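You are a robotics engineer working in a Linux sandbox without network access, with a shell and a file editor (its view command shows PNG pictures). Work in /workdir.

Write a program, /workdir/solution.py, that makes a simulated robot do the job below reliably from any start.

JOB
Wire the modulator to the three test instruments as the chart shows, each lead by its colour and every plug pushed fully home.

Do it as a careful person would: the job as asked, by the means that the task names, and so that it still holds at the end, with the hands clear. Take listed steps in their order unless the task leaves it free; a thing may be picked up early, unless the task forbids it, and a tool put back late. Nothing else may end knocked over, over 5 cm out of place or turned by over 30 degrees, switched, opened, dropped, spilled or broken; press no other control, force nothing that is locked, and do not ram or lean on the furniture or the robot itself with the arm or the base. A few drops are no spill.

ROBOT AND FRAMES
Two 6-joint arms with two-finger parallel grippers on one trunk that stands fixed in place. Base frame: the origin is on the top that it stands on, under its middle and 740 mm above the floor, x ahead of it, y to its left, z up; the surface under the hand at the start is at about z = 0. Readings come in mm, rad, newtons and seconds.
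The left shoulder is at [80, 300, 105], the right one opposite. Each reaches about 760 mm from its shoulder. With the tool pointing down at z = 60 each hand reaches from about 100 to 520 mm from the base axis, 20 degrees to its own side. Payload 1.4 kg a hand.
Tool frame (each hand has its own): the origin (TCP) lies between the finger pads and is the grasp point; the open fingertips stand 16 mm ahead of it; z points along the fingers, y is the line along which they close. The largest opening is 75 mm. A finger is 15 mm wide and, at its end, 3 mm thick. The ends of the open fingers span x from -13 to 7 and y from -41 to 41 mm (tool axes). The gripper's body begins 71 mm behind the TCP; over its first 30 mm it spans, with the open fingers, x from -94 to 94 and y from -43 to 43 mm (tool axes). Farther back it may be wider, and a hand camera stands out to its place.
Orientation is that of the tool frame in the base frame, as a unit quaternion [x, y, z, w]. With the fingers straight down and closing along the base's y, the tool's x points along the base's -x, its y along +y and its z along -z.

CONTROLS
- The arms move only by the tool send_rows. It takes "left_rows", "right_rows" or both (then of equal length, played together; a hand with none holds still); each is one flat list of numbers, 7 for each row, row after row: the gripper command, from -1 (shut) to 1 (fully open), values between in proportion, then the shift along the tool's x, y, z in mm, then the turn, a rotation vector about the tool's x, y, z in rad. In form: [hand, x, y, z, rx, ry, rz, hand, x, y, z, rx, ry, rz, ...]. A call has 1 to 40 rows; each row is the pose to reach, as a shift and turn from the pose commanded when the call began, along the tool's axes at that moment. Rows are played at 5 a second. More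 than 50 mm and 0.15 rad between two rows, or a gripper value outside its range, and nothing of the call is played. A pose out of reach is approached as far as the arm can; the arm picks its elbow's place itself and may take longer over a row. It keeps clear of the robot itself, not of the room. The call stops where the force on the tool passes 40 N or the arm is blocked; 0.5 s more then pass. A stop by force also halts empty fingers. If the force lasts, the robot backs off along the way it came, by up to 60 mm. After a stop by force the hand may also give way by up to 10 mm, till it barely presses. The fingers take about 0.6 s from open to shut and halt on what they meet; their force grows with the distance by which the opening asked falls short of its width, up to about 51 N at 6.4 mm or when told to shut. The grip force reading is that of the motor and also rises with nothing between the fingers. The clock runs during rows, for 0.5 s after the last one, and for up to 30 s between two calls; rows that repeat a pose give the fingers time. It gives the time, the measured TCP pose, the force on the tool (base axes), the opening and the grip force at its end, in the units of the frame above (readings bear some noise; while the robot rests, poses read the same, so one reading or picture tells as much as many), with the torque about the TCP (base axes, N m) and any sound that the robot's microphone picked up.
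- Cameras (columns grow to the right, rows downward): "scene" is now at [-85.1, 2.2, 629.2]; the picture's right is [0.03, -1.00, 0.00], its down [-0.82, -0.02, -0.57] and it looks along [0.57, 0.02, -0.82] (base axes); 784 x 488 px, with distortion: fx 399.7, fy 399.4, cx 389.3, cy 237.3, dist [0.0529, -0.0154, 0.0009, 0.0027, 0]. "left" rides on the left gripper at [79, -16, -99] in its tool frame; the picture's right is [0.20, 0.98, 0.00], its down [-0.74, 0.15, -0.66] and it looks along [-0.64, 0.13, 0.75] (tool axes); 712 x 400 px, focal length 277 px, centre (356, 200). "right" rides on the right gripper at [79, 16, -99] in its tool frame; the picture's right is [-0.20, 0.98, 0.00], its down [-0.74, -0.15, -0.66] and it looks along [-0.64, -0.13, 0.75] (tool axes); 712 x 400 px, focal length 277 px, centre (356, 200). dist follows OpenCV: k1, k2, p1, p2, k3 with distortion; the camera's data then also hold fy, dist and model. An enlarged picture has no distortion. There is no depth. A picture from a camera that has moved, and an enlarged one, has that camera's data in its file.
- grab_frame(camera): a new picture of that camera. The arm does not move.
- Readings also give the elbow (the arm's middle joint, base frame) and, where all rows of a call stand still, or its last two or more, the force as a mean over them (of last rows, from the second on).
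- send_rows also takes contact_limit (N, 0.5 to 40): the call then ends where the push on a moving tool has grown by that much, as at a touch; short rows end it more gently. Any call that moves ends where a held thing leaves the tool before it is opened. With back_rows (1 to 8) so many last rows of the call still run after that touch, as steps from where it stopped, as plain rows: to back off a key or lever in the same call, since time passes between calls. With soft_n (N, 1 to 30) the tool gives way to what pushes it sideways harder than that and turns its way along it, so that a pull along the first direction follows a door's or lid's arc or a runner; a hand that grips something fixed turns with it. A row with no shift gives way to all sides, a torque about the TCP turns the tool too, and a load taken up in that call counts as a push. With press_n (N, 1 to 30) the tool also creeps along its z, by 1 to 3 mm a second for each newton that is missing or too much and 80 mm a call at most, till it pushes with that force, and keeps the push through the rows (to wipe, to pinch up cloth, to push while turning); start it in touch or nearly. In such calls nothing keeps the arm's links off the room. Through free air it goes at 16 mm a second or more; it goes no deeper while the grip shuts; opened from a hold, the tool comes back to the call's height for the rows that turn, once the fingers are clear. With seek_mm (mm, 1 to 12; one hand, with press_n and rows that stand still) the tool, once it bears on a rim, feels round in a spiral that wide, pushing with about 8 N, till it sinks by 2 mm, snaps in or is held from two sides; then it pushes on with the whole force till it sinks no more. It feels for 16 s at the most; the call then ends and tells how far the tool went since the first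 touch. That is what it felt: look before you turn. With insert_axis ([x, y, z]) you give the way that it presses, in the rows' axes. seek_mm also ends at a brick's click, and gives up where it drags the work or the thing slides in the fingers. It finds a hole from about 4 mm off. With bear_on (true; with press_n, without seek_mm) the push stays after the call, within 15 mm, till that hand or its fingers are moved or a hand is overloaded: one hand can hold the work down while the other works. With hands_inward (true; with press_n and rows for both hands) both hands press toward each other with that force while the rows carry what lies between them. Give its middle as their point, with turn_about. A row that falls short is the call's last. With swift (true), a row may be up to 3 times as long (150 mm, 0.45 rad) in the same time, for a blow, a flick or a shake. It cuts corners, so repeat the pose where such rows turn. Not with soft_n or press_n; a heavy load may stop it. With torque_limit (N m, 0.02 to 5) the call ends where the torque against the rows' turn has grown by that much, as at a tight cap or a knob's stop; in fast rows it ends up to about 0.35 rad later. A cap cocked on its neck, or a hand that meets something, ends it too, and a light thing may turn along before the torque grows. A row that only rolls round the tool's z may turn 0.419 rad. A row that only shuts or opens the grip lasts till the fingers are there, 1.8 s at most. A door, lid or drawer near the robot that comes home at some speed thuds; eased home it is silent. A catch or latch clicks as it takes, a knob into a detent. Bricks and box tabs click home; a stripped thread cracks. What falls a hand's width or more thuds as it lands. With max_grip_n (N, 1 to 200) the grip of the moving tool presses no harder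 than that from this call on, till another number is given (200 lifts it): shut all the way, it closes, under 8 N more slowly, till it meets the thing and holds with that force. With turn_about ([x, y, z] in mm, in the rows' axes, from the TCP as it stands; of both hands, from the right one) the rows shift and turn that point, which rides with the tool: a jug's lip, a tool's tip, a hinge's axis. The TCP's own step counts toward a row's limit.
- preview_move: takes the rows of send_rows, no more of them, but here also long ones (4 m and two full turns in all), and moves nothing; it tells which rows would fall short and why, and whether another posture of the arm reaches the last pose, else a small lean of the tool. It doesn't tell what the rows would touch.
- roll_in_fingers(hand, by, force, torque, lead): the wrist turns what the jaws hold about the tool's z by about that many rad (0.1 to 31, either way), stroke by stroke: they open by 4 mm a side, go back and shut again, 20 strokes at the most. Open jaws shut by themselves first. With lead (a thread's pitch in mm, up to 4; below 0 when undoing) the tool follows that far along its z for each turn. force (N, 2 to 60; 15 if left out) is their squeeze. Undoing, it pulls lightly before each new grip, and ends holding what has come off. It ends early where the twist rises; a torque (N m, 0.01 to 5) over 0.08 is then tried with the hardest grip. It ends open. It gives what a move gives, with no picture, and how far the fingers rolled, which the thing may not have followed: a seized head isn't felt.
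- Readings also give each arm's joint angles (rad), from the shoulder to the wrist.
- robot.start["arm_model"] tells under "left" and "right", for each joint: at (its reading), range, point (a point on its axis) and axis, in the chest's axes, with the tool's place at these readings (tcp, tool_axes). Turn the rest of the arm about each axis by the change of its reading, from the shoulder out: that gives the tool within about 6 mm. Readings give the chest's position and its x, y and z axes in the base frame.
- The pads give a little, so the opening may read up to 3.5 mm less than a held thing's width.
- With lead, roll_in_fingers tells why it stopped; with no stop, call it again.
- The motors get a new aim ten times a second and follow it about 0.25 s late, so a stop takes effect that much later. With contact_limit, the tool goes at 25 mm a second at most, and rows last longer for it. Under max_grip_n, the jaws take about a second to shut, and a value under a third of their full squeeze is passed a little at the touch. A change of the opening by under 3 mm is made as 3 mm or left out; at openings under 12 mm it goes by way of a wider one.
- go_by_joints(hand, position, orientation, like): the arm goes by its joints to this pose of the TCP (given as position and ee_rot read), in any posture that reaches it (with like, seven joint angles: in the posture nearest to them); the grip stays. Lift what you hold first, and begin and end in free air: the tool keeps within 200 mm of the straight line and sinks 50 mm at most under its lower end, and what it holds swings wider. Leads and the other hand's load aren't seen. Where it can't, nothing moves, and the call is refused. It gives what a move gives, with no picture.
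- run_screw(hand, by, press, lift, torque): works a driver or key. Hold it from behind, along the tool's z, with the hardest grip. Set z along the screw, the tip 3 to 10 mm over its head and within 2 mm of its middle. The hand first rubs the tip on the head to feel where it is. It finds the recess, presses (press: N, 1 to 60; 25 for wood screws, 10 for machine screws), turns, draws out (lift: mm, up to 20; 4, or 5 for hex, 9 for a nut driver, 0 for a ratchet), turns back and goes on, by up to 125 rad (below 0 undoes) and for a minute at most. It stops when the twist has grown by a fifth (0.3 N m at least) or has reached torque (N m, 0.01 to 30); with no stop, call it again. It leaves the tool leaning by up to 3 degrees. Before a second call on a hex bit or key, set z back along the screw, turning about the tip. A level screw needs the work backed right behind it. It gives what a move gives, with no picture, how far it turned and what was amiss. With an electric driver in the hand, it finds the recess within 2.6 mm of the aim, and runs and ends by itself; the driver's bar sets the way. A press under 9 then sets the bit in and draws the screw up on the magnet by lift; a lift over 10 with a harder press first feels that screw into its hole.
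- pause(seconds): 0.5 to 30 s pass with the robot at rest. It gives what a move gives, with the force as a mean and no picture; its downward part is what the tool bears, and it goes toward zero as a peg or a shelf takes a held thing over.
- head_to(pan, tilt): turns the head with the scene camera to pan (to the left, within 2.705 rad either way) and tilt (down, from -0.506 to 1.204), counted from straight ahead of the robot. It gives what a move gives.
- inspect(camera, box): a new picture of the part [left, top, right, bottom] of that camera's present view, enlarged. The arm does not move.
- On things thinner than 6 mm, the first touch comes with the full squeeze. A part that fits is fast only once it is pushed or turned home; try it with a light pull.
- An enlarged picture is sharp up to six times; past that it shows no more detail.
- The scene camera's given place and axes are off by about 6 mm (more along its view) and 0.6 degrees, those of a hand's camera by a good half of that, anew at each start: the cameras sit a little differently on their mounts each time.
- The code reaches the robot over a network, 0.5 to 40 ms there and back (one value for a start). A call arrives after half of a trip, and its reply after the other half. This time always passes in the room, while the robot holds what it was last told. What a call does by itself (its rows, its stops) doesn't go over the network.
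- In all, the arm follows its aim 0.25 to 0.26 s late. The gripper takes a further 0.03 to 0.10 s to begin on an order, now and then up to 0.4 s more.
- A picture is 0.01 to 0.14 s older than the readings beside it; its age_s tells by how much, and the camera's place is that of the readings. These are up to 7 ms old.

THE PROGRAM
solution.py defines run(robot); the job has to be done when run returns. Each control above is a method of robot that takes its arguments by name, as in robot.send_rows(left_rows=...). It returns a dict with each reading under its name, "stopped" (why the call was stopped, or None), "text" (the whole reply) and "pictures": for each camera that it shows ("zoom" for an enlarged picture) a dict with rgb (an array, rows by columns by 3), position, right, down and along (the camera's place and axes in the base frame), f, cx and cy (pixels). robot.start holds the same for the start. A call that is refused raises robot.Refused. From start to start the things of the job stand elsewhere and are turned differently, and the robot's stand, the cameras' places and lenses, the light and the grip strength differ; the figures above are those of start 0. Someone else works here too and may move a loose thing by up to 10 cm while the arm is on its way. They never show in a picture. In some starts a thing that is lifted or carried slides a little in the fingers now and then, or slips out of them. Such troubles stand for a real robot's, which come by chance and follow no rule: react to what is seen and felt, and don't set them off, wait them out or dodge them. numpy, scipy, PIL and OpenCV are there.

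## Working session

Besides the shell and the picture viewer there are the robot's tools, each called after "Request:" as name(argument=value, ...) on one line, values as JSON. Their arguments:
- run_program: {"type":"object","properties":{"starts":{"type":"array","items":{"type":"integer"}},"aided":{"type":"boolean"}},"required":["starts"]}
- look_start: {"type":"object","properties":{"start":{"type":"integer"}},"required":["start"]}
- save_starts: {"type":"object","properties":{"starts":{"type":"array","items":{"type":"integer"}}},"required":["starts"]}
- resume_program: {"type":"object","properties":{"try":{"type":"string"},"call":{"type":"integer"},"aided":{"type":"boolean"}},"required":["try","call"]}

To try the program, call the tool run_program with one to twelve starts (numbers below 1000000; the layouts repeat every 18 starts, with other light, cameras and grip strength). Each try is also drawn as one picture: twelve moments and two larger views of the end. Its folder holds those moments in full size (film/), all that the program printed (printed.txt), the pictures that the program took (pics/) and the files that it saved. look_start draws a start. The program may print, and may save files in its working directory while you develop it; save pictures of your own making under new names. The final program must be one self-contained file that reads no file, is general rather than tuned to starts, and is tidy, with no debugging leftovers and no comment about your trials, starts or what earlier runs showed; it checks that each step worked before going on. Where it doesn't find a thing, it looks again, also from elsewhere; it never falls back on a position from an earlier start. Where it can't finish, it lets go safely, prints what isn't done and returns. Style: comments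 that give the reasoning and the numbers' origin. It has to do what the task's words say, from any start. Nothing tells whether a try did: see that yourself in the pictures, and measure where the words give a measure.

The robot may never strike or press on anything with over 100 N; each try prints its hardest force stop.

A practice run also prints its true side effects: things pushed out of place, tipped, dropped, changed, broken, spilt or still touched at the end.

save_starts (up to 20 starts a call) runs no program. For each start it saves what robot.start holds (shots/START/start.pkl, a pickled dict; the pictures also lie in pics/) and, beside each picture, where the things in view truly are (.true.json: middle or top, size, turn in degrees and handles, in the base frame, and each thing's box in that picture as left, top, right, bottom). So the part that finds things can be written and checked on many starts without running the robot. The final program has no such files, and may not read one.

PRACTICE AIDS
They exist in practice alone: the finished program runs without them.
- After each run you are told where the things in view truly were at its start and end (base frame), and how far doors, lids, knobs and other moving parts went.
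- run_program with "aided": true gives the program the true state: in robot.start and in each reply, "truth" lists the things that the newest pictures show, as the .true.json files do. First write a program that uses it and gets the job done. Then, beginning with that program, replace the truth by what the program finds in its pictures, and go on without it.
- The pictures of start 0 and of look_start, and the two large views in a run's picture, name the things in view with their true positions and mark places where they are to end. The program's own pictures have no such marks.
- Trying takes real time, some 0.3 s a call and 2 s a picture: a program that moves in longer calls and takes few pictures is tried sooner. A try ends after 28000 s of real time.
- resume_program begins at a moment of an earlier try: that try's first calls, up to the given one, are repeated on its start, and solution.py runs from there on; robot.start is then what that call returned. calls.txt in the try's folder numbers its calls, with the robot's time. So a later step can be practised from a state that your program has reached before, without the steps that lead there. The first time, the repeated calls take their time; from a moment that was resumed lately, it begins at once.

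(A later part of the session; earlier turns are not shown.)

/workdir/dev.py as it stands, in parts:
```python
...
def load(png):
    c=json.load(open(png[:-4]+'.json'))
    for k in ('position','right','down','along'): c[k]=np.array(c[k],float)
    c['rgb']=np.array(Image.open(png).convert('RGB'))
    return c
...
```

```bash
cd /workdir; cat src/f_job.py; cat src/x_devtools.py src/x_dev.py; cat t_lib.py build.sh see.py dev.py
```

```text
# ---------------------------------------------------------------- the job

# The fingers are broad plates: upright they would meet the cases' top edges before the plug is home,
# and leaning much more than this the hand's camera would meet the mat.
LEAN = np.radians(40)
GRASP = pose((-30, 0, 10), leaning(LEAN))     # the tool in the plug's frame: tips on the rear half of the body
HOVER = 55.0                                  # the highest place from which the hand's camera still sees the plug
# The held plug is measured here (socket frame): nose down, so that bare mat lies behind its outline.
CHECKPOINT = pose((-100, 0, -4), turn((0, 0.35, 0)))
MIN_SLACK = 0.1                               # rad: covers the joints' zero errors and sag
MAX_PUSH = 34.0                               # N: the firmest plugs need 30, and the robot stops at 40


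def hand_points(opening):
    """Points on the fingers (measured from pictures) and on the gripper's body (as given), tool frame."""
    plate = [(x, z) for z in np.arange(FINGER_END, -55, -8)
             for x in np.linspace(FINGER_REAR, np.interp(z, (-50, -31, 16), (-94, -53, -7)), 6)]
    fingers = [(x, side * (opening / 2 + finger_thickness(z)), z) for x, z in plate for side in (1, -1)]
    return np.array(fingers + list(product(np.linspace(-94, 94, 9), (-43, 0, 43), (-71, -101))))


class Job:
    def __init__(self, robot):
        self.robot, self.readings = robot, dict(robot.start)
        self.hands = [Hand(robot, name, self.readings) for name in ("left", "right")]
        self.row = None
        self.wiring = {}        # colour: its two sockets
        self.plugged = {}       # socket: colour
        self.serves = {}        # socket: the hands that can push a plug into it
        self.failures = []      # colour, place and hand of each pick that came to nothing

    # ------------------------------------------------------------ getting one's bearings

    def socket(self, k):
        return self.row @ pose((0, SOCKET_Y[k], SOCKET_Z))

    def park(self, hand):
        """Out to the side, where the arm hides nothing of the leads."""
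        hand.travel(flat_pose(290, hand.side * 500, 200, hand.side * 0.7) @ pose(R=leaning(0.5)), step=45)

    def sight(self, hand):
        """Find the tool's true pose from the instruments' fronts in its camera."""
        view = hand.look()
        C = inv(view.T) @ self.row
        pivot = apply(inv(self.row), hand.tool()[:3, 3])
        # The wide search allows for the 6 degrees by which an arm may be off before it has been sighted.
        wide = [pose((0, 0, dz), turn((0, 0, a))) @ C for a in np.radians(range(-6, 7, 2)) for dz in (-10, 0, 10)]
        for guesses, reach in [([C], 12), (wide, 40)][not hand.sightings:]:
            found, good = fit_row(view, guesses, C, (0.05,) * 3 + (10,) * 3, pivot, reach)
            if good.sum() > 90:
                hand.sighted(self.row @ inv(found) @ inv(hand.mount))
                return True
        return False

    def calibrate(self, hand):
        """The camera's place from the fingertips against the mat, then the joints' errors from the row."""
        for y in (280, 200, 120):
            hand.travel(pose((self.row[0, 3] - 150, hand.side * y, 130), leaning(0.2)))
            mount, share = fit_mount(hand.look(apply(hand.tool(), (5, 0, 8))), hand.mount, FULL_OPENING)
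            if share > 0.45:
                hand.mount = mount
                break
        for y, yaw in ((200, 0), (60, -0.3), (-40, 0.4)):
            hand.go(self.row @ flat_pose(-110, hand.side * y, 80, hand.side * yaw) @ pose(R=leaning(0.6)))
            self.sight(hand)
        if not hand.sightings:
            raise Setback(f"the {hand.name} camera does not find the instruments")

    # ------------------------------------------------------------ planning

    def clear(self, T, opening=30.0, colour=None):
        """Whether the hand at T, and a plug in it, keep off the cases and the plugs that are in."""
        points = hand_points(opening)
        if colour:
            points = np.r_[points, apply(inv(GRASP), [(x, 0, z) for x in (PIN_LENGTH[colour], 0) for z in (-7, 7)])]
        x, y, z = apply(inv(self.row) @ T, points).T
        boxes = [(0, CASE_DEPTH, right, left, 0, top) for left, right, top in CASES]
        boxes += [(-45, 0, SOCKET_Y[k] - 8, SOCKET_Y[k] + 8, 30, 48) for k in self.plugged]
        margin = 4
        return not any(((x > x0 - margin) & (x < x1 + margin) & (y > y0 - margin) & (y < y1 + margin)
                        & (z > z0 - margin) & (z < z1 + margin)).any() for x0, x1, y0, y1, z0, z1 in boxes)

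    def ease(self, hand, G):
        """How well a hand can come down to a grasp G: the joints' slack, or -1."""
        if not all(self.clear(shifted(G, (0, 0, up))) for up in np.arange(0, HOVER + 1, 11)):
            return -1.0
        q = hand.chain.solve(G)
        return -1.0 if q is None else min(hand.chain.slack(q), hand.chain.slack(hand.chain.solve(shifted(G, (0, 0, HOVER)), q)))

    def socket_ease(self, hand, k):
        S, chain = self.socket(k), hand.chain
        postures = [chain.solve(S @ P @ GRASP) for P in (np.eye(4), pose((-40, 0, 0)), CHECKPOINT)]
        if postures[0] is not None:
            postures.append(chain.wound_up(postures[0], MAX_PUSH * S[:3, 0], S[:3, 3]))
        return min(map(chain.slack, postures))

    def open_sockets(self, colour):
        return [k for k in self.wiring[colour] if k not in self.plugged]

    def failed(self, colour, P, hand):
        return sum((1 if h is hand else 0.5) for c, place, h in self.failures
                   if c == colour and np.linalg.norm(place - P[:3, 3]) < 25)

    def direct_moves(self, plugs):
        """Every way to take a plug from where it lies to a socket, with how good it is."""
        for (colour, P), hand in product(plugs, self.hands):
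            sockets = self.open_sockets(colour)
            ease = self.ease(hand, P @ GRASP) if any(hand in self.serves[k] for k in sockets) else -1
            if ease < MIN_SLACK:
                continue
            others = [Q for c, Q in plugs if c == colour and Q is not P]
            for k in sockets:
                if hand not in self.serves[k]:
                    continue
                # A lead is finished before the next is begun. Its ends keep their sides, so that it is not
                # twisted, and plugs near the fronts go first, before loops of cord come to lie on them.
                score = min(ease, 0.4) + 2 * (len(sockets) == 1) - 1.5 * self.failed(colour, P, hand)
                score += apply(inv(self.row), P[:3, 3])[0] / 400
                if len(sockets) == 2:
                    lies_left = P[1, 3] > others[0][1, 3] if others else np.sin(heading(P)) > 0
                    score -= lies_left != (k == min(sockets))
                yield score, colour, P, hand, GRASP, k

    # ------------------------------------------------------------ picking up and putting down

    def find_plug(self, hand, P, near):
        """The plug's pose from the hand's camera, looked for round P."""
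        view = hand.look((P @ MIDDLE)[:3, 3], 22 if near else 32)
        C = inv(view.T) @ P
        if near:
            turns = [(0, pitch, yaw) for pitch in (-0.05, 0, 0.05) for yaw in (-0.05, 0, 0.05)]
            guesses = [about_middle(C, (x, 0, 0), angles) for x in (-5, 0, 5) for angles in turns]
        else:
            guesses = [about_middle(C, angles=(roll, pitch, yaw)) for yaw in np.arange(-0.42, 0.43, 0.07)
                       for roll, pitch in ((0, -0.15), (0, 0), (0, 0.15), (-0.5, 0), (0.5, 0))]
        found, share = fit_plug(view, guesses, C, (0.1, 0.1, 0.3, 10, 10, 4), 70)
        if share < 0.5:
            raise Setback("the plug is not where it was seen")
        return view.T @ found

    def pick(self, hand, colour, P, grasp):
        """Take the plug up; returns its pose in the tool frame."""
        hand.opening = 30.0
        hand.travel(shifted(P @ grasp, (0, 0, HOVER)))
        P = self.find_plug(hand, P, near=False)
        hand.nudge(shifted(laid_flat(P) @ grasp, (0, 0, 15)))
        P = self.find_plug(hand, P, near=True)
        G = laid_flat(P) @ grasp
        if not self.clear(G, 22):
            raise Setback("there is no room for the fingers")
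        # A narrow opening, so that a cord beside the plug stays outside the fingers.
        hand.opening = 23.0
        hand.nudge(shifted(G, (0, 0, 5)))
        hand.nudge(G)
        held = inv(hand.tool()) @ laid_flat(P)
        hand.grip(0.0, 4)
        # The pads give, so the 14 mm body reads about 12.8; with a cord caught beside it, more.
        if not 11.5 < hand.reading("grip_width") < 14.5:
            hand.grip(26.0)
            raise Setback("the fingers did not close on the plug alone")
        x, _, z = apply(grasp @ held, MIDDLE[:3, 3]) - MIDDLE[:3, 3]
        return inv(grasp) @ pose((x, 0, z))

    def carry(self, hand, colour, goal):
        """As low as the way allows, so as not to strain the cord."""
        for height in (70, 100, TRAVEL_HEIGHT + 10):
            if all(self.clear(T, 14, colour) for T in hand.route(hand.tool(), goal, height)):
                break
        hand.travel(goal, height, step=22)

    # ------------------------------------------------------------ plugging in

    def measure_held(self, hand, held):
        """The plug's pose in the tool frame, or None. The fingers fix its y, its roll and its yaw."""
        view = hand.look(apply(hand.tool() @ held, MIDDLE[:3, 3]), 18)
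        C = inv(hand.mount) @ held
        guesses = [about_middle(C, (x, 0, 0), (0, pitch, 0)) for x in range(-8, 9, 4) for pitch in np.arange(-0.25, 0.26, 0.05)]
        found, share = fit_plug(view, guesses, C, (0.01, 0.1, 0.005, 3, 0.1, 3), 60, lambda C: held_outline(C, hand.mount))
        return hand.mount @ found if share > 0.5 else None

    def enter(self, hand, tip, S):
        """Bring the pin to the hole and on until it bears, steering by the camera. tip: its pose in the tool."""
        def place():
            self.sight(hand)
            return (inv(S) @ hand.tool() @ tip)[:3, 3]

        def aim(depth):
            return S @ pose((depth, 0, 0)) @ inv(tip)

        hand.go(aim(-30), aim(-15), step=20)
        now = place()
        for depth in (-9, -6, -5, -5):
            hand.nudge(aim(depth), 0.85)
            now = place()
            if depth > -7 and np.hypot(*now[1:]) < 0.8:
                break
        sag = inv(hand.tool()) @ hand.command
        # The arm is so soft that a command 5 mm beyond a touch presses with only 2 or 3 N.
        behind = 0.0
        for _ in range(10):
            hand.nudge(aim(now[0] + 4), 0.75)
            before, now = now, place()
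            behind = max(0.0, behind + 3 - (now[0] - before[0]))
            if behind > 4.5:
                break
        return sag

    def push(self, hand, tip, S):
        """Push straight, harder step by step, until the plug snaps home."""
        snaps = hand.snaps
        line = apply(inv(S) @ hand.tool(), tip[:3, 3])
        before = line[0]
        for _ in range(12):
            now = apply(inv(S) @ hand.tool(), tip[:3, 3])
            force = -hand.reading("contact_force") @ S[:3, 0]
            if hand.snaps > snaps or force > MAX_PUSH or np.hypot(*(now - line)[1:]) > 4:
                break
            try:
                hand.nudge(S @ pose((2 * now[0] - before, *line[1:])) @ inv(tip), 0.7, hand.wind_up(4 * S[:3, 0], S[:3, 3]))
            except Setback:
                break
            before = now[0]
        return hand.snaps > snaps

    def plug_in(self, hand, colour, held, k):
        S, pin = self.socket(k), PIN_LENGTH[colour]
        self.carry(hand, colour, S @ CHECKPOINT @ GRASP)
        for attempt, aside in enumerate(((0, 0), (0, 0), (0, 1.5), (0, -1.5))):
            if attempt:
                hand.go(S @ pose((0, 0, 6 * (-1) ** attempt)) @ CHECKPOINT @ GRASP, step=20)
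            measured = self.measure_held(hand, held)
            if measured is None:
                continue
            held = measured
            if not self.clear(S @ inv(held), 14):
                raise Setback("the plug sits too far back in the fingers")
            tip = held @ pose((pin, 0, 0))
            sag = self.enter(hand, tip, S @ pose((0, *aside)))
            home = self.push(hand, tip, S)
            # Take the strain out of the arm first, or it would jump when the fingers open.
            hand.follow([S @ pose((pin if home else -15, 0, 0)) @ inv(tip) @ sag], step=12)
            if home:
                self.plugged[k] = colour
                hand.grip(26.0)
                hand.follow([hand.command @ pose((0, 0, -45))], step=15)
                return
        raise Setback("the plug does not go in")

    # ------------------------------------------------------------ the whole

    def work(self):
        self.prepare()
        for k in sum(self.wiring.values(), ()):
            self.serves[k] = [hand for hand in self.hands if self.socket_ease(hand, k) > MIN_SLACK]
        for _ in range(20):
            plugs = self.survey()
            if len(self.plugged) == len(self.serves):
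                return
            moves = list(self.direct_moves(plugs))
            if not moves:
                return
            _, colour, P, hand, grasp, k = max(moves, key=lambda move: move[0])
            try:
                held = self.pick(hand, colour, P, grasp)
                self.plug_in(hand, colour, held, k)
                print(f"{colour} plug is home in socket {k}")
            except Setback as setback:
                print(f"{colour} plug: {setback}")
                self.failures.append((colour, P[:3, 3], hand))
                hand.grip(26.0)
            self.park(hand)


import pickle
np.set_printoptions(suppress=True, precision=1, linewidth=200)
LOG = []
def things(r):
    t = r.get('truth', [])
    return t if isinstance(t, list) else t['things']
def keep(tag, view, **kw):
    LOG.append(dict(tag=tag, rgb=view.rgb.astype(np.uint8), f=view.f, centre=view.centre, T=view.T, dist=view.dist, **kw))
def dump():
    pickle.dump(LOG, open('log.pkl', 'wb'))
def show(T):
    return f"{T[:3,3]} {np.degrees(Rotation.from_matrix(T[:3,:3]).as_euler('xyz'))}"
class Proxy:
    def __init__(s, robot):
        s.r = robot; s.start = robot.start; s.Refused = robot.Refused; s.n = 0; s.f = open('replies.txt', 'w'); s.last = robot.start
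    def __getattr__(s, name):
        def call(**kw):
            s.n += 1
            r = getattr(s.r, name)(**kw)
            short = {k: ((len(v) // 7, np.round(v[-7:], 2).tolist()) if k.endswith('_rows') and isinstance(v, list) else v) for k, v in kw.items()}
            side = 'right' if 'left_rows' in kw else 'left' if 'right_rows' in kw else 'xxxx'
            lines = [l for l in r['text'].split('\n') if not l.startswith(('chest', 'head', side, 'left joints', 'right joints')) and 'elbow:' not in l]
            s.f.write(f"#{s.n} {name} {short} :: {' | '.join(lines)}\n"); s.f.flush(); s.last = r
            return r
        return call

def wrap(owner,name,after=None,before=None):
    get=(lambda:owner[name]) if isinstance(owner,dict) else (lambda:getattr(owner,name))
    f=get()
    def g(*a,**k):
        if before: before(*a,**k)
        r=f(*a,**k)
        if after: after(r,*a,**k)
        return r
    if isinstance(owner,dict): owner[name]=g
    else: setattr(owner,name,g)
D={}
def keep(tag,view,**kw):
    LOG.append(dict(tag=tag,png=cv2.imencode('.png',view.rgb.astype(np.uint8))[1],f=view.f,centre=view.centre,T=view.T,dist=view.dist,n=D['robot'].n,**kw))
def tell(h,tag=''):
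    extra=[l[:90] for l in h.readings['text'].split('\n') if not l.startswith(('left_','right_','chest','head','t:','left joints','right joints','stops so'))]
    print('    ',tag,show(inv(D['S'])@h.tool()@D['tip']) if D.get('S') is not None else show(h.tool()),'F',h.reading('contact_force'),*extra)
def a_fit(r,view,guesses,prior,sigma,reach,outline_at=None):
    keep('held' if outline_at else 'find',view,C=r[0],prior=prior,share=r[1],name=D.get('colour'),mount=D['hand'].mount)
    print('  ','held' if outline_at else 'find',show(inv(prior)@r[0]),round(r[1],2),'#',D['robot'].n)
wrap(globals(),'fit_plug',a_fit)
wrap(globals(),'fit_mount',lambda r,v,m,w:(print('mount',r[0][:3,3],round(r[1],2)),keep('mount',v,mount=m)))
def b_pick(s,hand,colour,P,grasp):
    D.update(hand=hand,colour=colour,S=None);print('== pick',colour,hand.name,show(P),'#',D['robot'].n,'t',s.readings['t'])
wrap(Job,'pick',lambda r,s,hand,*a:print('   picked',show(a[2]@r),hand.reading('grip_width'),hand.reading('contact_force')),b_pick)
wrap(Job,'enter',before=lambda s,hand,tip,S:D.update(S=S,tip=tip))
wrap(Job,'sight',lambda r,s,hand:tell(hand,'sight' if r else 'SIGHT FAILED') if D.get('S') is not None or not r else None)
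wrap(Job,'push',lambda r,s,hand,*a:(D.update(push=False),tell(hand,f'pushed {r}')),lambda *a:D.update(push=True))
wrap(Hand,'wind_up',before=lambda h,*a:tell(h,'push'))
wrap(Hand,'grip',before=lambda h,o,*a:tell(h,'open') if o>0 else None)
def true_plugs(r):
    return [(t['name'].split()[0],flat_pose(*t['centre'],np.radians(t['yaw']+90))@pose((t['size'][2]/2-PIN_LENGTH[t['name'].split()[0]],0,0))) for t in things(r) if t['name'].endswith(' plug') and t['centre'][2]<28]
def aided_prepare(s):
    t=[t for t in things(s.robot.start) if 'tray' in t['name']][0]['centre']
    s.row=flat_pose(t[0]+55,t[1]-444,0);s.wiring=dict(yellow=(0,3),white=(1,2),red=(4,7),black=(5,8))
    for h in s.hands: s.park(h)
    for h in s.hands: s.calibrate(h);s.park(h)
    keep('chart',View(s.robot.inspect(camera='scene',box=[250,0,540,180])['pictures']['zoom']))
def aided_survey(s):
    r=s.robot.grab_frame(camera='scene');keep('scene',View(r['pictures']['scene']),truth=things(r),q=[h.joints() for h in s.hands],row=s.row,plugged=dict(s.plugged))
    for box in ([60,170,452,414],[332,170,724,414]): keep('tile',View(s.robot.inspect(camera='scene',box=box)['pictures']['zoom']))
    return true_plugs(r)
def run(robot):
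    import sys;out=sys.stdout;sys.stdout=open('out.txt','w',1)
    robot=D['robot']=Proxy(robot);job=Job(robot)
    Job.prepare,Job.survey=aided_prepare,aided_survey
    try: job.work()
    except Exception:
        import traceback;open('crash.txt','w').write(traceback.format_exc());print('CRASH')
    finally: print('END plugged',job.plugged,{k:[h.name[0] for h in v] for k,v in job.serves.items()});dump();sys.stdout=out;print(len(job.plugged))
exec(''.join(open(f).read() for f in sorted(__import__('glob').glob('src/[a-g]_*.py')))+open('src/x_devtools.py').read())
from mont import mont
def V(l):
    rgb=cv2.imdecode(l['png'],1) if 'png' in l else l['rgb']
    return View(dict(rgb=rgb,f=l['f'][0],fy=l['f'][1],cx=l['centre'][0],cy=l['centre'][1],position=l['T'][:3,3],right=l['T'][:3,0],down=l['T'][:3,1],along=l['T'][:3,2],dist=l['dist']))
def log(run): return pickle.load(open(f'runs/{run}/log.pkl','rb'))
def draw(v,C,outline=None,gamma=.75):
    im=(255*(v.rgb/255)**gamma).astype(np.uint8);P=(outline or plug_outline(C))[0]
    for u in v.pixels(apply(C,P))-.5: cv2.circle(im,tuple((u.clip(-999,2000)*16).astype(int)),12,(0,255,255),-1,cv2.LINE_AA,4)
    return im
def pic(l):
    v=V(l)
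    if l['tag']=='find': return draw(v,l['C'])[::-1,::-1]
    if l['tag']=='held': return draw(v,l['C'],held_outline(l['C'],l['mount']))[::-1,::-1]
    return v.rgb.astype(np.uint8)
#!/bin/bash
cat src/[a-g]_*.py src/x_devtools.py src/$1.py > solution.py
import sys
exec(open('t_lib.py').read())
ims=[]
for a in sys.argv[3:]:
    run,ns=a.split(':');L=log(run)
    for n in ns.split(','):
        ims.append(pic(min([l for l in L if l['tag']=='scene'] if n[0]=='s' else L,key=lambda l:abs(l['n']-int(n.lstrip('s'))))))
mont('pics/m.png',ims,int(sys.argv[1]),float(sys.argv[2]))
import numpy as np, cv2, json, pickle, glob
from PIL import Image
from mont import mont
def load(png):
    c=json.load(open(png[:-4]+'.json'))
    for k in ('position','right','down','along'): c[k]=np.array(c[k],float)
    c['rgb']=np.array(Image.open(png).convert('RGB'))
    return c
def proj(c,P):
    d=np.asarray(P,float)-c['position']
    z=d@c['along'];x=d@c['right']/z;y=d@c['down']/z
    if 'dist' in c and c['dist'] is not None:
        k1,k2,p1,p2,k3=c['dist'];r=x*x+y*y;s=1+k1*r+k2*r*r+k3*r**3
        x,y=x*s+2*p1*x*y+p2*(r+2*x*x),y*s+p1*(r+2*y*y)+2*p2*x*y
    return np.stack([x*c['f']+c['cx'],y*c.get('fy',c['f'])+c['cy']],-1)
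def front(c,X,y0,y1,z0=-10,z1=100,s=3,off=.5):
    y,z=np.meshgrid(np.arange(y0,y1,-1/s),np.arange(z1,z0,-1/s))
    uv=(proj(c,np.stack([0*y+X,y,z],-1))-off).astype(np.float32)
    return cv2.remap(c['rgb'],uv[...,0],uv[...,1],cv2.INTER_CUBIC)
def truth(i):
    T={}
    for c in ['scene','left','right']:
        for t in json.load(open(f'shots/{i}/pics/000_{c}.true.json'))['things']:
            T[(t['name'],tuple(t['centre']))]=t
    return list(T.values())
```

```bash
cd /workdir; ls runs/018_start0; grep -nE '^#(22[6-9]|23[0-9]|24[0-5]) ' runs/018_start0/replies.txt | cut -c1-700
```

```text
calls.txt
film
film.png
log.pkl
out.txt
pics
printed.txt
replies.txt
solution.py
226:#226 send_rows {'right_rows': (2, [-1.0, -3.07, 1.38, 0.98, -0.01, 0.0, 0.0])} :: t: 260.0 | right_position: [415.0, -182.6, 51.2] | right_ee_rot: [0.01, 0.944, 0.017, 0.33] | right_contact_force: [0.5, 0.8, 2.8] | right_moment: [0.01, 0.02, -0.01] | right_grip_width: 12.8 | right_grasp_force: 51.3 | right_joint angles: [0.372, 0.04, 0.0, 2.183, 0.271, 1.773, 0.325] | stops so far: 1, the hardest at 40 N
227:#227 grab_frame {'camera': 'right'} :: taken
228:#228 send_rows {'right_rows': (2, [-1.0, -2.26, -0.25, 1.94, -0.0, -0.0, 0.0])} :: t: 261.1 | right_position: [416.3, -183.0, 51.2] | right_ee_rot: [0.011, 0.944, 0.021, 0.329] | right_contact_force: [-5.5, -1.9, 1.6] | right_moment: [-0.02, -0.14, -0.01] | right_grip_width: 12.8 | right_grasp_force: 50.7 | right_joint angles: [0.365, 0.045, 0.0, 2.178, 0.271, 1.765, 0.325] | stops so far: 1, the hardest at 40 N
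229:#229 grab_frame {'camera': 'right'} :: taken
230:#230 send_rows {'right_rows': (2, [-1.0, -2.18, -0.18, 2.0, -0.0, -0.0, -0.0])} :: t: 262.2 | right_position: [417.0, -183.5, 50.7] | right_ee_rot: [0.011, 0.945, 0.021, 0.327] | right_contact_force: [-7.0, 0.7, 7.1] | right_moment: [0.0, -0.21, -0.07] | right_grip_width: 12.8 | right_grasp_force: 51.2 | right_joint angles: [0.363, 0.051, 0.0, 2.171, 0.276, 1.761, 0.323] | stops so far: 1, the hardest at 40 N
231:#231 grab_frame {'camera': 'right'} :: taken
232:#232 send_rows {'right_rows': (3, [-1.0, -15.87, 2.19, 1.41, -0.0, -0.07, 0.01])} :: t: 263.6 | right_position: [418.7, -183.7, 51.6] | right_ee_rot: [0.009, 0.943, 0.02, 0.331] | right_contact_force: [-11.4, -0.5, 2.1] | right_moment: [-0.01, -0.16, -0.06] | right_grip_width: 12.8 | right_grasp_force: 51.2 | right_joint angles: [0.363, 0.051, 0.0, 2.173, 0.267, 1.763, 0.316] | stops so far: 1, the hardest at 40 N
233:#233 send_rows {'right_rows': (3, [-1.0, -16.48, 2.14, 2.82, -0.0, -0.06, 0.02])} :: t: 264.7 | right_position: [420.6, -183.8, 51.8] | right_ee_rot: [0.01, 0.942, 0.021, 0.335] | right_contact_force: [-13.6, -1.9, 3.1] | right_moment: [0.06, -0.04, -0.01] | right_grip_width: 12.8 | right_grasp_force: 51.5 | right_joint angles: [0.361, 0.052, 0.0, 2.175, 0.255, 1.765, 0.316] | stops so far: 1, the hardest at 40 N
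234:#234 send_rows {'right_rows': (3, [-1.0, -16.5, 2.25, 3.15, -0.0, -0.06, 0.01])} :: t: 265.8 | right_position: [422.5, -183.7, 52.3] | right_ee_rot: [0.011, 0.942, 0.021, 0.335] | right_contact_force: [-18.4, -0.9, 3.8] | right_moment: [0.0, -0.1, -0.07] | right_grip_width: 12.8 | right_grasp_force: 50.5 | right_joint angles: [0.358, 0.058, 0.0, 2.166, 0.257, 1.763, 0.314] | stops so far: 1, the hardest at 40 N
235:#235 send_rows {'right_rows': (3, [-1.0, -16.3, 2.18, 3.38, -0.0, -0.06, 0.01])} :: t: 266.9 | right_position: [427.4, -183.9, 53.2] | right_ee_rot: [0.013, 0.941, 0.022, 0.338] | right_contact_force: [-18.2, -0.6, -1.7] | right_moment: [0.02, -0.02, -0.04] | right_grip_width: 12.8 | right_grasp_force: 51.4 | right_joint angles: [0.353, 0.068, 0.0, 2.155, 0.25, 1.761, 0.314] | heard: snap | stops so far: 1, the hardest at 40 N
236:#236 send_rows {'right_rows': (8, [-1.0, 61.17, -8.49, -19.36, 0.03, 0.25, -0.06])} :: t: 269.1 | right_position: [423.4, -180.8, 51.1] | right_ee_rot: [0.01, 0.943, 0.016, 0.332] | right_contact_force: [-2.3, -3.4, -3.5] | right_moment: [0.11, -0.03, 0.04] | right_grip_width: 12.8 | right_grasp_force: 50.6 | right_joint angles: [0.37, 0.072, 0.0, 2.152, 0.269, 1.777, 0.321] | stops so far: 1, the hardest at 40 N
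237:#237 send_rows {'right_rows': (3, [-0.31, 0.0, 0.0, 0.0, 0.0, 0.0, 0.0])} :: t: 270.6 | right_position: [423.4, -181.1, 51.0] | right_ee_rot: [0.01, 0.943, 0.016, 0.332] | right_contact_force: [-0.4, -0.3, -0.3] | right_mean force: [0.31, -0.15, -0.16] | right_moment: [0.0, 0.01, -0.01] | right_grip_width: 25.8 | right_grasp_force: 0.1 | right_joint angles: [0.368, 0.072, 0.0, 2.152, 0.267, 1.775, 0.319] | stops so far: 1, the hardest at 40 N
238:#238 send_rows {'right_rows': (6, [-0.31, -0.0, -0.0, -45.0, 0.0, 0.0, 0.0])} :: t: 272.3 | right_position: [397.2, -181.2, 86.1] | right_ee_rot: [0.009, 0.942, 0.018, 0.336] | right_contact_force: [0.5, -0.3, -2.6] | right_moment: [0.04, 0.01, 0.04] | right_grip_width: 25.8 | right_grasp_force: 0.0 | right_joint angles: [0.401, -0.072, 0.0, 2.152, 0.408, 1.796, 0.344] | stops so far: 1, the hardest at 40 N
239:#239 send_rows {'right_rows': (11, [-0.31, -19.85, -275.0, -146.99, 0.13, 0.1, 0.45])} :: t: 275.1 | right_position: [315.2, -461.7, 202.8] | right_ee_rot: [0.245, 0.929, 0.028, 0.275] | right_contact_force: [-2.0, 2.5, -2.0] | right_moment: [-0.04, -0.01, -0.07] | right_grip_width: 25.8 | right_grasp_force: 0.0 | right_joint angles: [-0.7, -0.141, 0.0, 1.693, 1.098, 1.293, -0.115] | stops so far: 1, the hardest at 40 N
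240:#240 grab_frame {'camera': 'scene'} :: taken
241:#241 inspect {'camera': 'scene', 'box': [60, 170, 452, 414]} :: 2.02 times; it has an f, cx and cy of its own
242:#242 inspect {'camera': 'scene', 'box': [332, 170, 724, 414]} :: 2.02 times; it has an f, cx and cy of its own
243:#243 send_rows {'right_rows': (28, [-0.2, 463.42, 513.4, -92.51, -1.37, -0.02, -1.94])} :: t: 281.4 | right_position: [150.7, 213.0, 151.4] | right_ee_rot: [0.76, -0.514, -0.3, -0.263] | right_contact_force: [0.8, 2.9, 1.8] | right_moment: [-0.06, 0.02, -0.02] | right_grip_width: 29.8 | right_grasp_force: 0.1 | right_joint angles: [1.319, 0.447, 0.0, 1.333, 0.609, 1.208, -0.487] | the right forearm leant on something, up to 4 N | stops so far: 1, the hardest at 40 N
244:#244 inspect {'camera': 'right', 'box': [0, 0, 327, 184]} :: 2.17 times; it has an f, cx and cy of its own
245:#245 send_rows {'right_rows': (3, [-0.31, 0.0, 0.0, 0.0, 0.0, 0.0, 0.0])} :: t: 282.7 | right_position: [150.8, 213.0, 151.5] | right_ee_rot: [0.76, -0.514, -0.301, -0.262] | right_contact_force: [0.6, 2.6, 0.8] | right_mean force: [0.55, 2.79, 1.67] | right_moment: [-0.04, 0.0, -0.04] | right_grip_width: 25.8 | right_grasp_force: 0.1 | right_joint angles: [1.318, 0.447, 0.0, 1.335, 0.609, 1.203, -0.489] | stops so far: 1, the hardest at 40 N
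```

```bash
cd /workdir; grep -nE '^#(26[6-9]|27[0-6]) ' runs/018_start1/replies.txt | cut -c1-800; grep -n -B12 -A6 'pushed False' runs/018_start1/out.txt | cut -c1-170 | head -40
```

```text
266:#266 grab_frame {'camera': 'left'} :: taken
267:#267 send_rows {'left_rows': (3, [-1.0, -14.86, -3.89, 1.53, 0.01, -0.07, -0.02])} :: t: 314.9 | left_position: [411.2, 145.2, 50.7] | left_ee_rot: [-0.05, 0.946, -0.015, 0.321] | left_contact_force: [-5.5, 0.1, 6.0] | left_moment: [0.01, -0.05, 0.02] | left_grip_width: 12.6 | left_grasp_force: 55.7 | left_joint angles: [0.487, 0.105, 0.0, 2.101, 0.34, 1.862, 0.501] | the right forearm leant on something, up to 15 N
268:#268 send_rows {'left_rows': (3, [-1.0, -15.24, -3.8, 2.53, 0.01, -0.06, -0.02])} :: t: 316.1 | left_position: [411.8, 145.4, 51.1] | left_ee_rot: [-0.05, 0.945, -0.014, 0.324] | left_contact_force: [-11.2, 0.2, 4.5] | left_moment: [-0.02, -0.1, 0.03] | left_grip_width: 12.6 | left_grasp_force: 55.8 | left_joint angles: [0.487, 0.103, 0.0, 2.103, 0.335, 1.866, 0.501] | the right forearm leant on something, up to 14 N
269:#269 send_rows {'left_rows': (3, [-1.0, -14.82, -3.96, 2.64, 0.01, -0.06, -0.02])} :: t: 317.2 | left_position: [412.9, 145.3, 51.9] | left_ee_rot: [-0.05, 0.944, -0.015, 0.325] | left_contact_force: [-17.4, 2.0, 3.5] | left_moment: [0.06, 0.08, 0.01] | left_grip_width: 12.6 | left_grasp_force: 56.2 | left_joint angles: [0.487, 0.105, 0.0, 2.1, 0.335, 1.868, 0.501] | the right forearm leant on something, up to 15 N
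270:#270 send_rows {'left_rows': (3, [-1.0, -14.73, -3.86, 3.32, 0.01, -0.05, -0.02])} :: t: 318.4 | left_position: [413.8, 145.7, 51.8] | left_ee_rot: [-0.051, 0.944, -0.014, 0.324] | left_contact_force: [-25.0, 1.2, 6.8] | left_moment: [0.01, -0.24, 0.09] | left_grip_width: 12.6 | left_grasp_force: 56.1 | left_joint angles: [0.485, 0.108, 0.0, 2.096, 0.337, 1.868, 0.501] | the right forearm leant on something, up to 15 N
271:#271 send_rows {'left_rows': (3, [-1.0, -14.66, -4.17, 3.12, 0.01, -0.06, -0.02])} :: t: 319.5 | left_position: [422.5, 145.0, 52.9] | left_ee_rot: [-0.055, 0.94, -0.019, 0.336] | left_contact_force: [-19.6, 1.9, -3.4] | left_moment: [-0.01, 0.35, 0.05] | left_grip_width: 12.6 | left_grasp_force: 55.7 | left_joint angles: [0.476, 0.119, 0.0, 2.091, 0.304, 1.866, 0.497] | the right forearm leant on something, up to 15 N
272:#272 send_rows {'left_rows': (11, [-1.0, 82.25, 25.97, -43.95, -0.05, 0.31, 0.11])} :: t: 322.2 | left_position: [415.7, 140.6, 54.5] | left_ee_rot: [-0.058, 0.932, -0.021, 0.358] | left_contact_force: [27.2, -1.4, -23.9] | left_moment: [-0.09, 0.23, -0.29] | left_grip_width: 12.6 | left_grasp_force: 56.2 | left_joint angles: [0.508, 0.079, 0.0, 2.152, 0.246, 1.904, 0.517] | the right forearm leant on something, up to 15 N
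273:#273 send_rows {'left_rows': (7, [-1.0, 53.4, 4.81, -37.22, -0.04, 0.3, -0.0])} :: t: 323.2 | left_position: [416.7, 141.7, 54.5] | left_ee_rot: [-0.059, 0.932, -0.018, 0.358] | left_contact_force: [2.3, 0.3, -2.7] | left_moment: [0.02, -0.23, -0.05] | left_grip_width: 12.8 | left_grasp_force: 56.1 | left_joint angles: [0.506, 0.082, 0.0, 2.147, 0.248, 1.911, 0.515] | the right forearm leant on something, up to 14 N | stops so far: 1, the hardest at 42 N | stopped in row 3 (left hand): the force on the tool passed its limit at 42 N (the readings are from after the stop); the commanded pose is now the measured one
274:#274 send_rows {'left_rows': (3, [-0.31, 0.0, 0.0, 0.0, 0.0, 0.0, 0.0])} :: t: 324.6 | left_position: [416.2, 141.7, 54.5] | left_ee_rot: [-0.06, 0.932, -0.018, 0.357] | left_contact_force: [1.5, -0.9, -1.9] | left_mean force: [1.47, -0.35, -2.72] | left_moment: [0.02, -0.07, 0.03] | left_grip_width: 25.8 | left_grasp_force: 0.1 | left_joint angles: [0.506, 0.082, 0.0, 2.145, 0.253, 1.908, 0.517] | the right forearm leant on something, up to 7 N | stops so far: 1, the hardest at 42 N
275:#275 send_rows {'left_rows': (14, [-0.31, -45.07, 353.81, -190.24, -0.42, 0.18, -0.56])} :: t: 327.9 | left_position: [290.0, 498.2, 197.7] | left_ee_rot: [-0.383, 0.892, 0.074, 0.23] | left_contact_force: [-0.9, -1.7, -2.3] | left_moment: [0.01, 0.01, 0.07] | left_grip_width: 25.8 | left_grasp_force: 0.0 | left_joint angles: [-0.728, -0.131, 0.0, 1.686, 1.098, 1.566, 0.086] | the right forearm leant on something, up to 7 N | stops so far: 1, the hardest at 42 N
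276:#276 grab_frame {'camera': 'scene'} :: taken
129-     sight [-9.2  1.6 -0. ] [ 0.1 -0.4  0. ] F [-2.4  1.  -0.2] the right forearm leant on something, up to 15 N
130-     sight [-5.1 -0.2  1.4] [-0.  -0.5  0.1] F [-3.5  1.7 -0.3] the right forearm leant on something, up to 15 N
131-     sight [-4.7 -0.3  0.3] [-0.1 -0.2 -0.1] F [-3.3  0.9 -0.4] the right forearm leant on something, up to 15 N
132-     sight [-1.5 -0.8 -0.4] [ 0.1  0.2 -0. ] F [-2.9  2.  -1. ] the right forearm leant on something, up to 15 N
133-     sight [1.2 0.6 0. ] [0.2 0.4 0.2] F [-2.9  1.  -1.8] the right forearm leant on something, up to 15 N
134-     sight [ 2.3  0.9 -1.2] [ 0.2  0.6 -0.1] F [-4.1  0.4  0.1] the right forearm leant on something, up to 14 N
135-     sight [ 2.3  0.8 -1.3] [-0.1  0.9 -0.2] F [-4.3  1.9  3. ] the right forearm leant on something, up to 14 N
136-     push [ 2.3  0.8 -1.3] [-0.1  0.9 -0.2] F [-4.3  1.9  3. ] the right forearm leant on something, up to 14 N
137-     push [ 3.5  0.9 -0.1] [ 0.   0.2 -0. ] F [-5.5  0.1  6. ] the right forearm leant on something, up to 15 N
138-     push [4.1 1.1 0.6] [ 0.1 -0.2  0. ] F [-11.2   0.2   4.5] the right forearm leant on something, up to 14 N
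139-     push [5.2 0.9 1.5] [ 0.  -0.3 -0. ] F [-17.4   2.    3.5] the right forearm leant on something, up to 15 N
140-     push [6.1 1.5 1.3] [ 0.1 -0.2  0.1] F [-25.    1.2   6.8] the right forearm leant on something, up to 15 N
141:     pushed False [15.   0.8  3.5] [-0.6 -1.7  0.4] F [-19.6   1.9  -3.4] the right forearm leant on something, up to 15 N
142-white plug: stopped in row 3 (left hand): the force on the tool passed its limit at 42 N (the readings are from after the stop); the commanded pose is now the measure
143-     open [ 9.4 -1.8  7.3] [-0.5 -4.3  1. ] F [ 2.3  0.3 -2.7] the right forearm leant on something, up to 14 N stopped in row 3 (left hand): the force on the tool pa
144-== pick white left [203.4 361.8   7. ] [ 0.  0. 43.] # 278 t 327.9
145-   find [3.8 0.9 1. ] [ 0.5  0.1 -0.5] 0.95 # 280
146-white plug: out of reach
147-     open [180.6 341.5  57.9] [-179.8   39.2 -136.9] F [ 0.5 -1.5  3.2] left hand out of reach, approached as far as the arm can: row 3 (row 3: the arm would meet the
```

```bash
cd /workdir; for s in 0 1 2; do echo S$s; grep -E "right_position: \[(2[5-9]|3[0-3])[0-9.]*, -(4[4-9]|5)" runs/018_start$s/replies.txt | grep right_rows | sed -E 's/right_contact.*right_joint angles//' | cut -c1-330; done; head -c 1500 runs/018_start0/out.txt
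```

```text
S0
#2 send_rows {'right_rows': (9, [1.0, 107.0, -202.84, -70.75, 0.18, -0.48, 0.68])} :: t: 4.7 | right_position: [303.5, -455.8, 196.1] | right_ee_rot: [0.251, 0.938, 0.024, 0.238] | : [-0.686, -0.133, 0.0, 1.691, 1.157, 1.337, -0.113]
#20 send_rows {'right_rows': (18, [1.0, -233.38, -525.77, -16.51, 0.13, 0.06, 0.25])} :: t: 31.4 | right_position: [318.2, -456.4, 207.8] | right_ee_rot: [0.24, 0.932, 0.036, 0.269] | : [-0.684, -0.126, 0.0, 1.658, 1.131, 1.286, -0.11]
#239 send_rows {'right_rows': (11, [-0.31, -19.85, -275.0, -146.99, 0.13, 0.1, 0.45])} :: t: 275.1 | right_position: [315.2, -461.7, 202.8] | right_ee_rot: [0.245, 0.929, 0.028, 0.275] | : [-0.7, -0.141, 0.0, 1.693, 1.098, 1.293, -0.115] | stops so far: 1, the hardest at 40 N
#246 send_rows {'right_rows': (23, [-0.31, 429.18, 69.23, -545.81, 1.37, 0.02, 1.94])} :: t: 287.9 | right_position: [317.7, -460.0, 203.3] | right_ee_rot: [0.239, 0.93, 0.032, 0.278] | : [-0.695, -0.14, 0.0, 1.693, 1.093, 1.285, -0.119] | stops so far: 1, the hardest at 40 N
#253 send_rows {'right_rows': (23, [-0.31, 429.18, 69.23, -545.81, 1.37, 0.02, 1.94])} :: t: 300.7 | right_position: [318.1, -461.0, 204.3] | right_ee_rot: [0.236, 0.931, 0.033, 0.276] | : [-0.696, -0.129, 0.0, 1.679, 1.103, 1.281, -0.127] | stops so far: 1, the hardest at 40 N
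#340 send_rows {'right_rows': (23, [-0.31, 432.83, 45.37, -549.15, 1.35, 0.02, 1.91])} :: t: 411.8 | right_position: [317.3, -460.4, 204.5] | right_ee_rot: [0.239, 0.931, 0.033, 0.273] | : [-0.696, -0.129, 0.0, 1.676, 1.11, 1.283, -0.122] | stops so far: 1, the hardest at 40 N
#347 send_rows {'right_rows': (23, [-0.31, 432.83, 45.37, -549.15, 1.35, 0.02, 1.91])} :: t: 424.6 | right_position: [317.9, -461.3, 203.5] | right_ee_rot: [0.24, 0.93, 0.031, 0.276] | : [-0.698, -0.133, 0.0, 1.686, 1.098, 1.283, -0.12] | stops so far: 1, the hardest at 40 N
#354 send_rows {'right_rows': (23, [-0.31, 432.83, 45.37, -549.15, 1.35, 0.02, 1.91])} :: t: 437.4 | right_position: [316.3, -460.7, 203.2] | right_ee_rot: [0.239, 0.93, 0.032, 0.276] | : [-0.702, -0.138, 0.0, 1.689, 1.1, 1.279, -0.126] | the right forearm leant on something, up to 5 N | stops so far: 1, the hardest at 40 N
#361 send_rows {'right_rows': (23, [-0.31, 432.83, 45.37, -549.15, 1.35, 0.02, 1.91])} :: t: 450.1 | right_position: [317.8, -460.9, 204.3] | right_ee_rot: [0.238, 0.931, 0.032, 0.275] | : [-0.696, -0.129, 0.0, 1.677, 1.105, 1.283, -0.124] | stops so far: 1, the hardest at 40 N
#368 send_rows {'right_rows': (23, [-0.31, 432.83, 45.37, -549.15, 1.35, 0.02, 1.91])} :: t: 462.9 | right_position: [318.2, -461.1, 203.9] | right_ee_rot: [0.237, 0.931, 0.032, 0.277] | : [-0.698, -0.133, 0.0, 1.684, 1.098, 1.281, -0.126] | stops so far: 1, the hardest at 40 N
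#375 send_rows {'right_rows': (23, [-0.31, 432.83, 45.37, -549.15, 1.35, 0.02, 1.91])} :: t: 475.8 | right_position: [316.6, -461.2, 205.2] | right_ee_rot: [0.238, 0.931, 0.031, 0.276] | : [-0.7, -0.133, 0.0, 1.677, 1.108, 1.283, -0.126] | stops so far: 1, the hardest at 40 N
#382 send_rows {'right_rows': (23, [-0.31, 432.83, 45.37, -549.15, 1.35, 0.02, 1.91])} :: t: 488.6 | right_position: [318.2, -460.8, 202.3] | right_ee_rot: [0.239, 0.93, 0.031, 0.277] | : [-0.695, -0.136, 0.0, 1.693, 1.091, 1.285, -0.119] | stops so far: 1, the hardest at 40 N
#389 send_rows {'right_rows': (23, [-0.31, 432.83, 45.37, -549.15, 1.35, 0.02, 1.91])} :: t: 501.4 | right_position: [318.6, -460.8, 202.9] | right_ee_rot: [0.239, 0.931, 0.031, 0.275] | : [-0.693, -0.131, 0.0, 1.684, 1.098, 1.286, -0.12] | stops so far: 1, the hardest at 40 N
#396 send_rows {'right_rows': (23, [-0.31, 432.83, 45.37, -549.15, 1.35, 0.02, 1.91])} :: t: 514.3 | right_position: [317.2, -461.3, 205.1] | right_ee_rot: [0.238, 0.931, 0.031, 0.275] | : [-0.698, -0.131, 0.0, 1.674, 1.11, 1.283, -0.126] | the right forearm leant on something, up to 4 N | stops so far: 1, the hardest at 40 N
#403 send_rows {'right_rows': (23, [-0.31, 432.83, 45.37, -549.15, 1.35, 0.02, 1.91])} :: t: 527.2 | right_position: [316.4, -460.9, 204.7] | right_ee_rot: [0.24, 0.93, 0.032, 0.275] | : [-0.7, -0.136, 0.0, 1.681, 1.107, 1.281, -0.124] | stops so far: 1, the hardest at 40 N
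#410 send_rows {'right_rows': (23, [-0.31, 432.83, 45.37, -549.15, 1.35, 0.02, 1.91])} :: t: 540.2 | right_position: [317.4, -461.0, 203.6] | right_ee_rot: [0.239, 0.93, 0.032, 0.277] | : [-0.7, -0.136, 0.0, 1.689, 1.096, 1.281, -0.122] | stops so far: 1, the hardest at 40 N
S1
#2 send_rows {'right_rows': (9, [1.0, 107.09, -202.85, -69.71, 0.18, -0.48, 0.68])} :: t: 4.7 | right_position: [303.1, -447.6, 195.7] | right_ee_rot: [0.243, 0.94, 0.044, 0.235] | : [-0.684, -0.133, 0.0, 1.691, 1.178, 1.3, -0.124]
#20 send_rows {'right_rows': (18, [1.0, -195.67, -526.81, 3.54, 0.07, 0.11, 0.28])} :: t: 31.9 | right_position: [319.7, -448.2, 205.8] | right_ee_rot: [0.225, 0.941, 0.054, 0.246] | : [-0.663, -0.086, 0.0, 1.616, 1.19, 1.274, -0.131]
#201 send_rows {'right_rows': (17, [-0.31, 25.17, -510.64, -146.38, 0.33, 0.17, 0.62])} :: t: 244.4 | right_position: [310.7, -472.2, 200.8] | right_ee_rot: [0.287, 0.93, -0.021, 0.23] | : [-0.663, -0.093, 0.0, 1.634, 1.148, 1.45, -0.035] | the right forearm leant on something, up to 18 N
#238 send_rows {'right_rows': (12, [-0.31, 19.11, -306.43, -151.41, 0.35, 0.18, 0.61])} :: t: 282.3 | right_position: [303.0, -472.0, 195.3] | right_ee_rot: [0.289, 0.931, -0.027, 0.22] | : [-0.668, -0.105, 0.0, 1.663, 1.15, 1.466, -0.044] | the right forearm leant on something, up to 16 N
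S2
#2 send_rows {'right_rows': (9, [1.0, 107.35, -202.81, -70.53, 0.18, -0.48, 0.68])} :: t: 4.7 | right_position: [288.8, -499.9, 201.5] | right_ee_rot: [0.335, 0.909, -0.088, 0.231] | : [-0.716, -0.134, 0.0, 1.677, 1.101, 1.573, -0.009]
#20 send_rows {'right_rows': (17, [1.0, -245.25, -456.26, 12.39, 0.1, 0.1, 0.27])} :: t: 31.6 | right_position: [294.3, -492.8, 202.4] | right_ee_rot: [0.351, 0.907, -0.064, 0.224] | : [-0.709, -0.108, 0.0, 1.642, 1.138, 1.543, 0.035]
#54 send_rows {'right_rows': (12, [-0.31, -40.69, -341.34, -122.46, 0.38, 0.17, 0.6])} :: t: 66.8 | right_position: [293.4, -496.6, 198.5] | right_ee_rot: [0.358, 0.904, -0.073, 0.222] | : [-0.71, -0.108, 0.0, 1.658, 1.119, 1.566, 0.045]
#92 send_rows {'right_rows': (17, [-0.31, -47.98, -500.85, -124.62, 0.37, 0.16, 0.61])} :: t: 113.5 | right_position: [298.9, -495.9, 198.8] | right_ee_rot: [0.358, 0.904, -0.068, 0.225] | : [-0.702, -0.096, 0.0, 1.648, 1.117, 1.557, 0.056]
#129 send_rows {'right_rows': (10, [-0.31, -36.15, -259.76, -123.21, 0.38, 0.19, 0.6])} :: t: 151.9 | right_position: [293.7, -495.0, 197.2] | right_ee_rot: [0.353, 0.906, -0.077, 0.222] | : [-0.702, -0.115, 0.0, 1.67, 1.112, 1.573, 0.04]
#167 send_rows {'right_rows': (15, [-0.31, -42.59, -457.78, -123.22, 0.36, 0.15, 0.61])} :: t: 199.5 | right_position: [294.3, -493.9, 201.7] | right_ee_rot: [0.358, 0.904, -0.069, 0.224] | : [-0.705, -0.11, 0.0, 1.646, 1.133, 1.559, 0.052]
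#670 send_rows {'right_rows': (19, [-0.31, -60.14, -580.58, -123.27, 0.38, 0.18, 0.6])} :: t: 738.9 | right_position: [294.7, -494.2, 202.7] | right_ee_rot: [0.357, 0.904, -0.067, 0.227] | : [-0.71, -0.112, 0.0, 1.646, 1.129, 1.55, 0.047] | stops so far: 9
mount [  81.2  -12.2 -100.2] 0.68
mount [ 80.8  17.1 -98.4] 0.68
== pick yellow left [406.4 167.5   7. ] [ 0.  0. 56.] # 24 t 31.4
   find [ 4.4  1.8 -1.7] [-1.4 -1.9  0.5] 0.75 # 26
   find [-0.2 -0.1  0.4] [1.1 0.6 0. ] 0.74 # 28
   picked [-0.2  0.  -0.9] [0. 0. 0.] 12.8 [-2.3 -2.2  2.4]
   held [-0.3 -0.   0.4] [ 0.3 -0.5 -0.1] 0.7 # 33
     sight [-18.2  -6.2  -1.1] [-1.   0.8 -0.5] F [-2.9 -0.3 -0.5]
     sight [-10.5  -1.2   0.3] [-0.5  0.4 -0. ] F [-2.2 -1.   0.1]
     sight [-6.4  1.   0.7] [ 0.1 -0.5  0.1] F [-1.5 -0.7  0.4]
     sight [-3.7  0.9  1.1] [ 0.1 -0.3  0.1] F [-2.5 -0.3 -2.2]
     sight [-4.6  1.  -0.2] [ 0.4  0.3 -0.2] F [ 1.9 -0.4  0.6]
     sight [-1.4  0.8  0.4] [ 0.4  0.4 -0.2] F [-0.9 -0.2  0.7]
     sight [ 0.   0.3 -0.9] [ 0.1 -0.   0.1] F [-1.8  0.   0.9]
     sight [3.2 0.2 0. ] [ 0.  -0.2  0.1] F [-3.4 -0.1 -0.5]
     sight [ 4.3  0.2 -0.1] [ 0.1 -0.   0.1] F [-6.3 -0.2  1.5]
     sight [ 4.8  0.2 -0.3] [0.1 0.8 0.1] F [-7.4 -0.9  3.4]
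     push [ 4.8  0.2 -0.3] [0.1 0.8 0.1] F [-7.4 -0.9  3.4]
     push [ 7.9 -0.6  1. ] [ 0.  -0.  -0.1] F [-5.9  0.  -0.8]
     push [11.6 -0.5  1.4] [-0.2 -0.6 -0. ] F [-8.2 -0.3  4.1]
     push [13.5 -0.6  2. ] [-0.2 -0.3 -0. ] F [-15.3  -0.6  -0.6]
     pushed True [18.3 -0.4  2.9] [-0.1 -0.7  0. ] F [-18.3   0.3  -0.3] heard: snap
     open [14.9 -0.7  0.6] [ 0.1 -0.3 -0. ] F [ 5.6 -1.2 -1.8]
yellow plug is home in socket 0
== pick yellow left [ 300.8 -142.5    7. ] [  0.   0. -86.] # 64 t 72.1
   find [ 0.2
```

```bash
cd /workdir; grep -hoE "out of reach.*" runs/018_start*/replies.txt | cut -c1-420 | sort | uniq -c | sort -rn | head -12; python3 - <<'E'
import pickle
s=pickle.load(open('shots/0/start.pkl','rb'))
print(s.keys()); import json; print(s['arm_model']['left']); 
E
```

```text
      3 out of reach, approached as far as the arm can: row 2 (row 2: the arm would meet the robot's body; short by 6.0 mm and 0.0 rad) | the right forearm leant on something, up to 6 N | stops so far: 1, the hardest at 42 N
      2 out of reach, approached as far as the arm can: row 2 (row 2: the arm would meet the robot's body; short by 9.0 mm and 0.0 rad) | the right forearm leant on something, up to 6 N | stops so far: 1, the hardest at 42 N
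      1 out of reach, approached as far as the arm can: row 3 (row 3: the arm would meet the robot's body; short by 16.0 mm and 0.0 rad) | the right forearm leant on something, up to 6 N | stops so far: 1, the hardest at 42 N
      1 out of reach, approached as far as the arm can: row 3 (row 3: the arm would meet the robot's body; short by 13.0 mm and 0.0 rad) | the right forearm leant on something, up to 7 N | stops so far: 1, the hardest at 42 N
      1 out of reach, approached as far as the arm can: row 3 (row 3: the arm would meet the robot's body; short by 12.0 mm and 0.0 rad) | the right forearm leant on something, up to 6 N | stops so far: 1, the hardest at 42 N
      1 out of reach, approached as far as the arm can: row 3 (row 3: the arm would meet the robot's body; short by 11.0 mm and 0.0 rad) | the right forearm leant on something, up to 6 N | stops so far: 1, the hardest at 42 N
      1 out of reach, approached as far as the arm can: row 2 (row 2: the arm would meet the robot's body; short by 7.0 mm and 0.0 rad) | the right forearm leant on something, up to 6 N | stops so far: 1, the hardest at 42 N
      1 out of reach, approached as far as the arm can: row 2 (row 2: the arm would meet the robot's body; short by 5.0 mm and 0.0 rad) | the right forearm leant on something, up to 6 N | stops so far: 1, the hardest at 42 N
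      1 out of reach, approached as far as the arm can: row 2 (row 2: the arm would meet the robot's body; short by 13.0 mm and 0.0 rad) | the right forearm leant on something, up to 6 N | stops so far: 1, the hardest at 42 N
      1 out of reach, approached as far as the arm can: row 2 (row 2: the arm would meet the robot's body; short by 11.0 mm and 0.0 rad) | the right forearm leant on something, up to 6 N | stops so far: 1, the hardest at 42 N
      1 out of reach, approached as far as the arm can: row 1 (row 1: the arm would meet the robot's body; short by 4.0 mm and 0.0 rad) | stops so far: 6
dict_keys(['stopped', 'text', 't', 'left_position', 'left_ee_rot', 'left_contact_force', 'left_moment', 'left_grip_width', 'left_grasp_force', 'left_joint angles', 'left_elbow', 'right_position', 'right_ee_rot', 'right_contact_force', 'right_moment', 'right_grip_width', 'right_grasp_force', 'right_joint angles', 'right_elbow', 'chest position', 'chest axes', 'head pan, tilt', 'pictures', 'arm_model'])
{'at': [0.00419, 0.43511, 0.0, 1.26571, 1.43693, 1.56661, 0.00977], 'range': [[-2.58309, 3.01942], [-1.53589, 2.05949], [0.0, 0.0], [0.03491, 3.05433], [-1.53589, 1.53589], [0.03491, 3.10669], [-2.05949, 2.05949]], 'point': [[60.0, 300.0, -40.9], [80.0, 299.9, 0.0], [80.0, 299.9, 0.0], [191.3, 299.4, 239.4], [442.0, 298.4, 267.2], [481.8, 298.2, 193.3], [442.4, 298.2, 157.9]], 'axis': [[0.0, 0.0, -1.0], [0.0042, 1.0, 0.0], [0.0, 0.0, 0.0], [0.0042, 1.0, 0.0], [0.0042, 1.0, 0.0], [1.0, -0.0042, 0.0039], [-0.0039, 0.0043, 1.0]], 'slides': [False, False, False, False, False, False, False], 'tcp': [398.9, 297.4, 26.7], 'tool_axes': [[-1.0, -0.0056, -0.0039], [-0.0056, 1.0, -0.0043], [0.0039, -0.0043, -1.0]]}
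```

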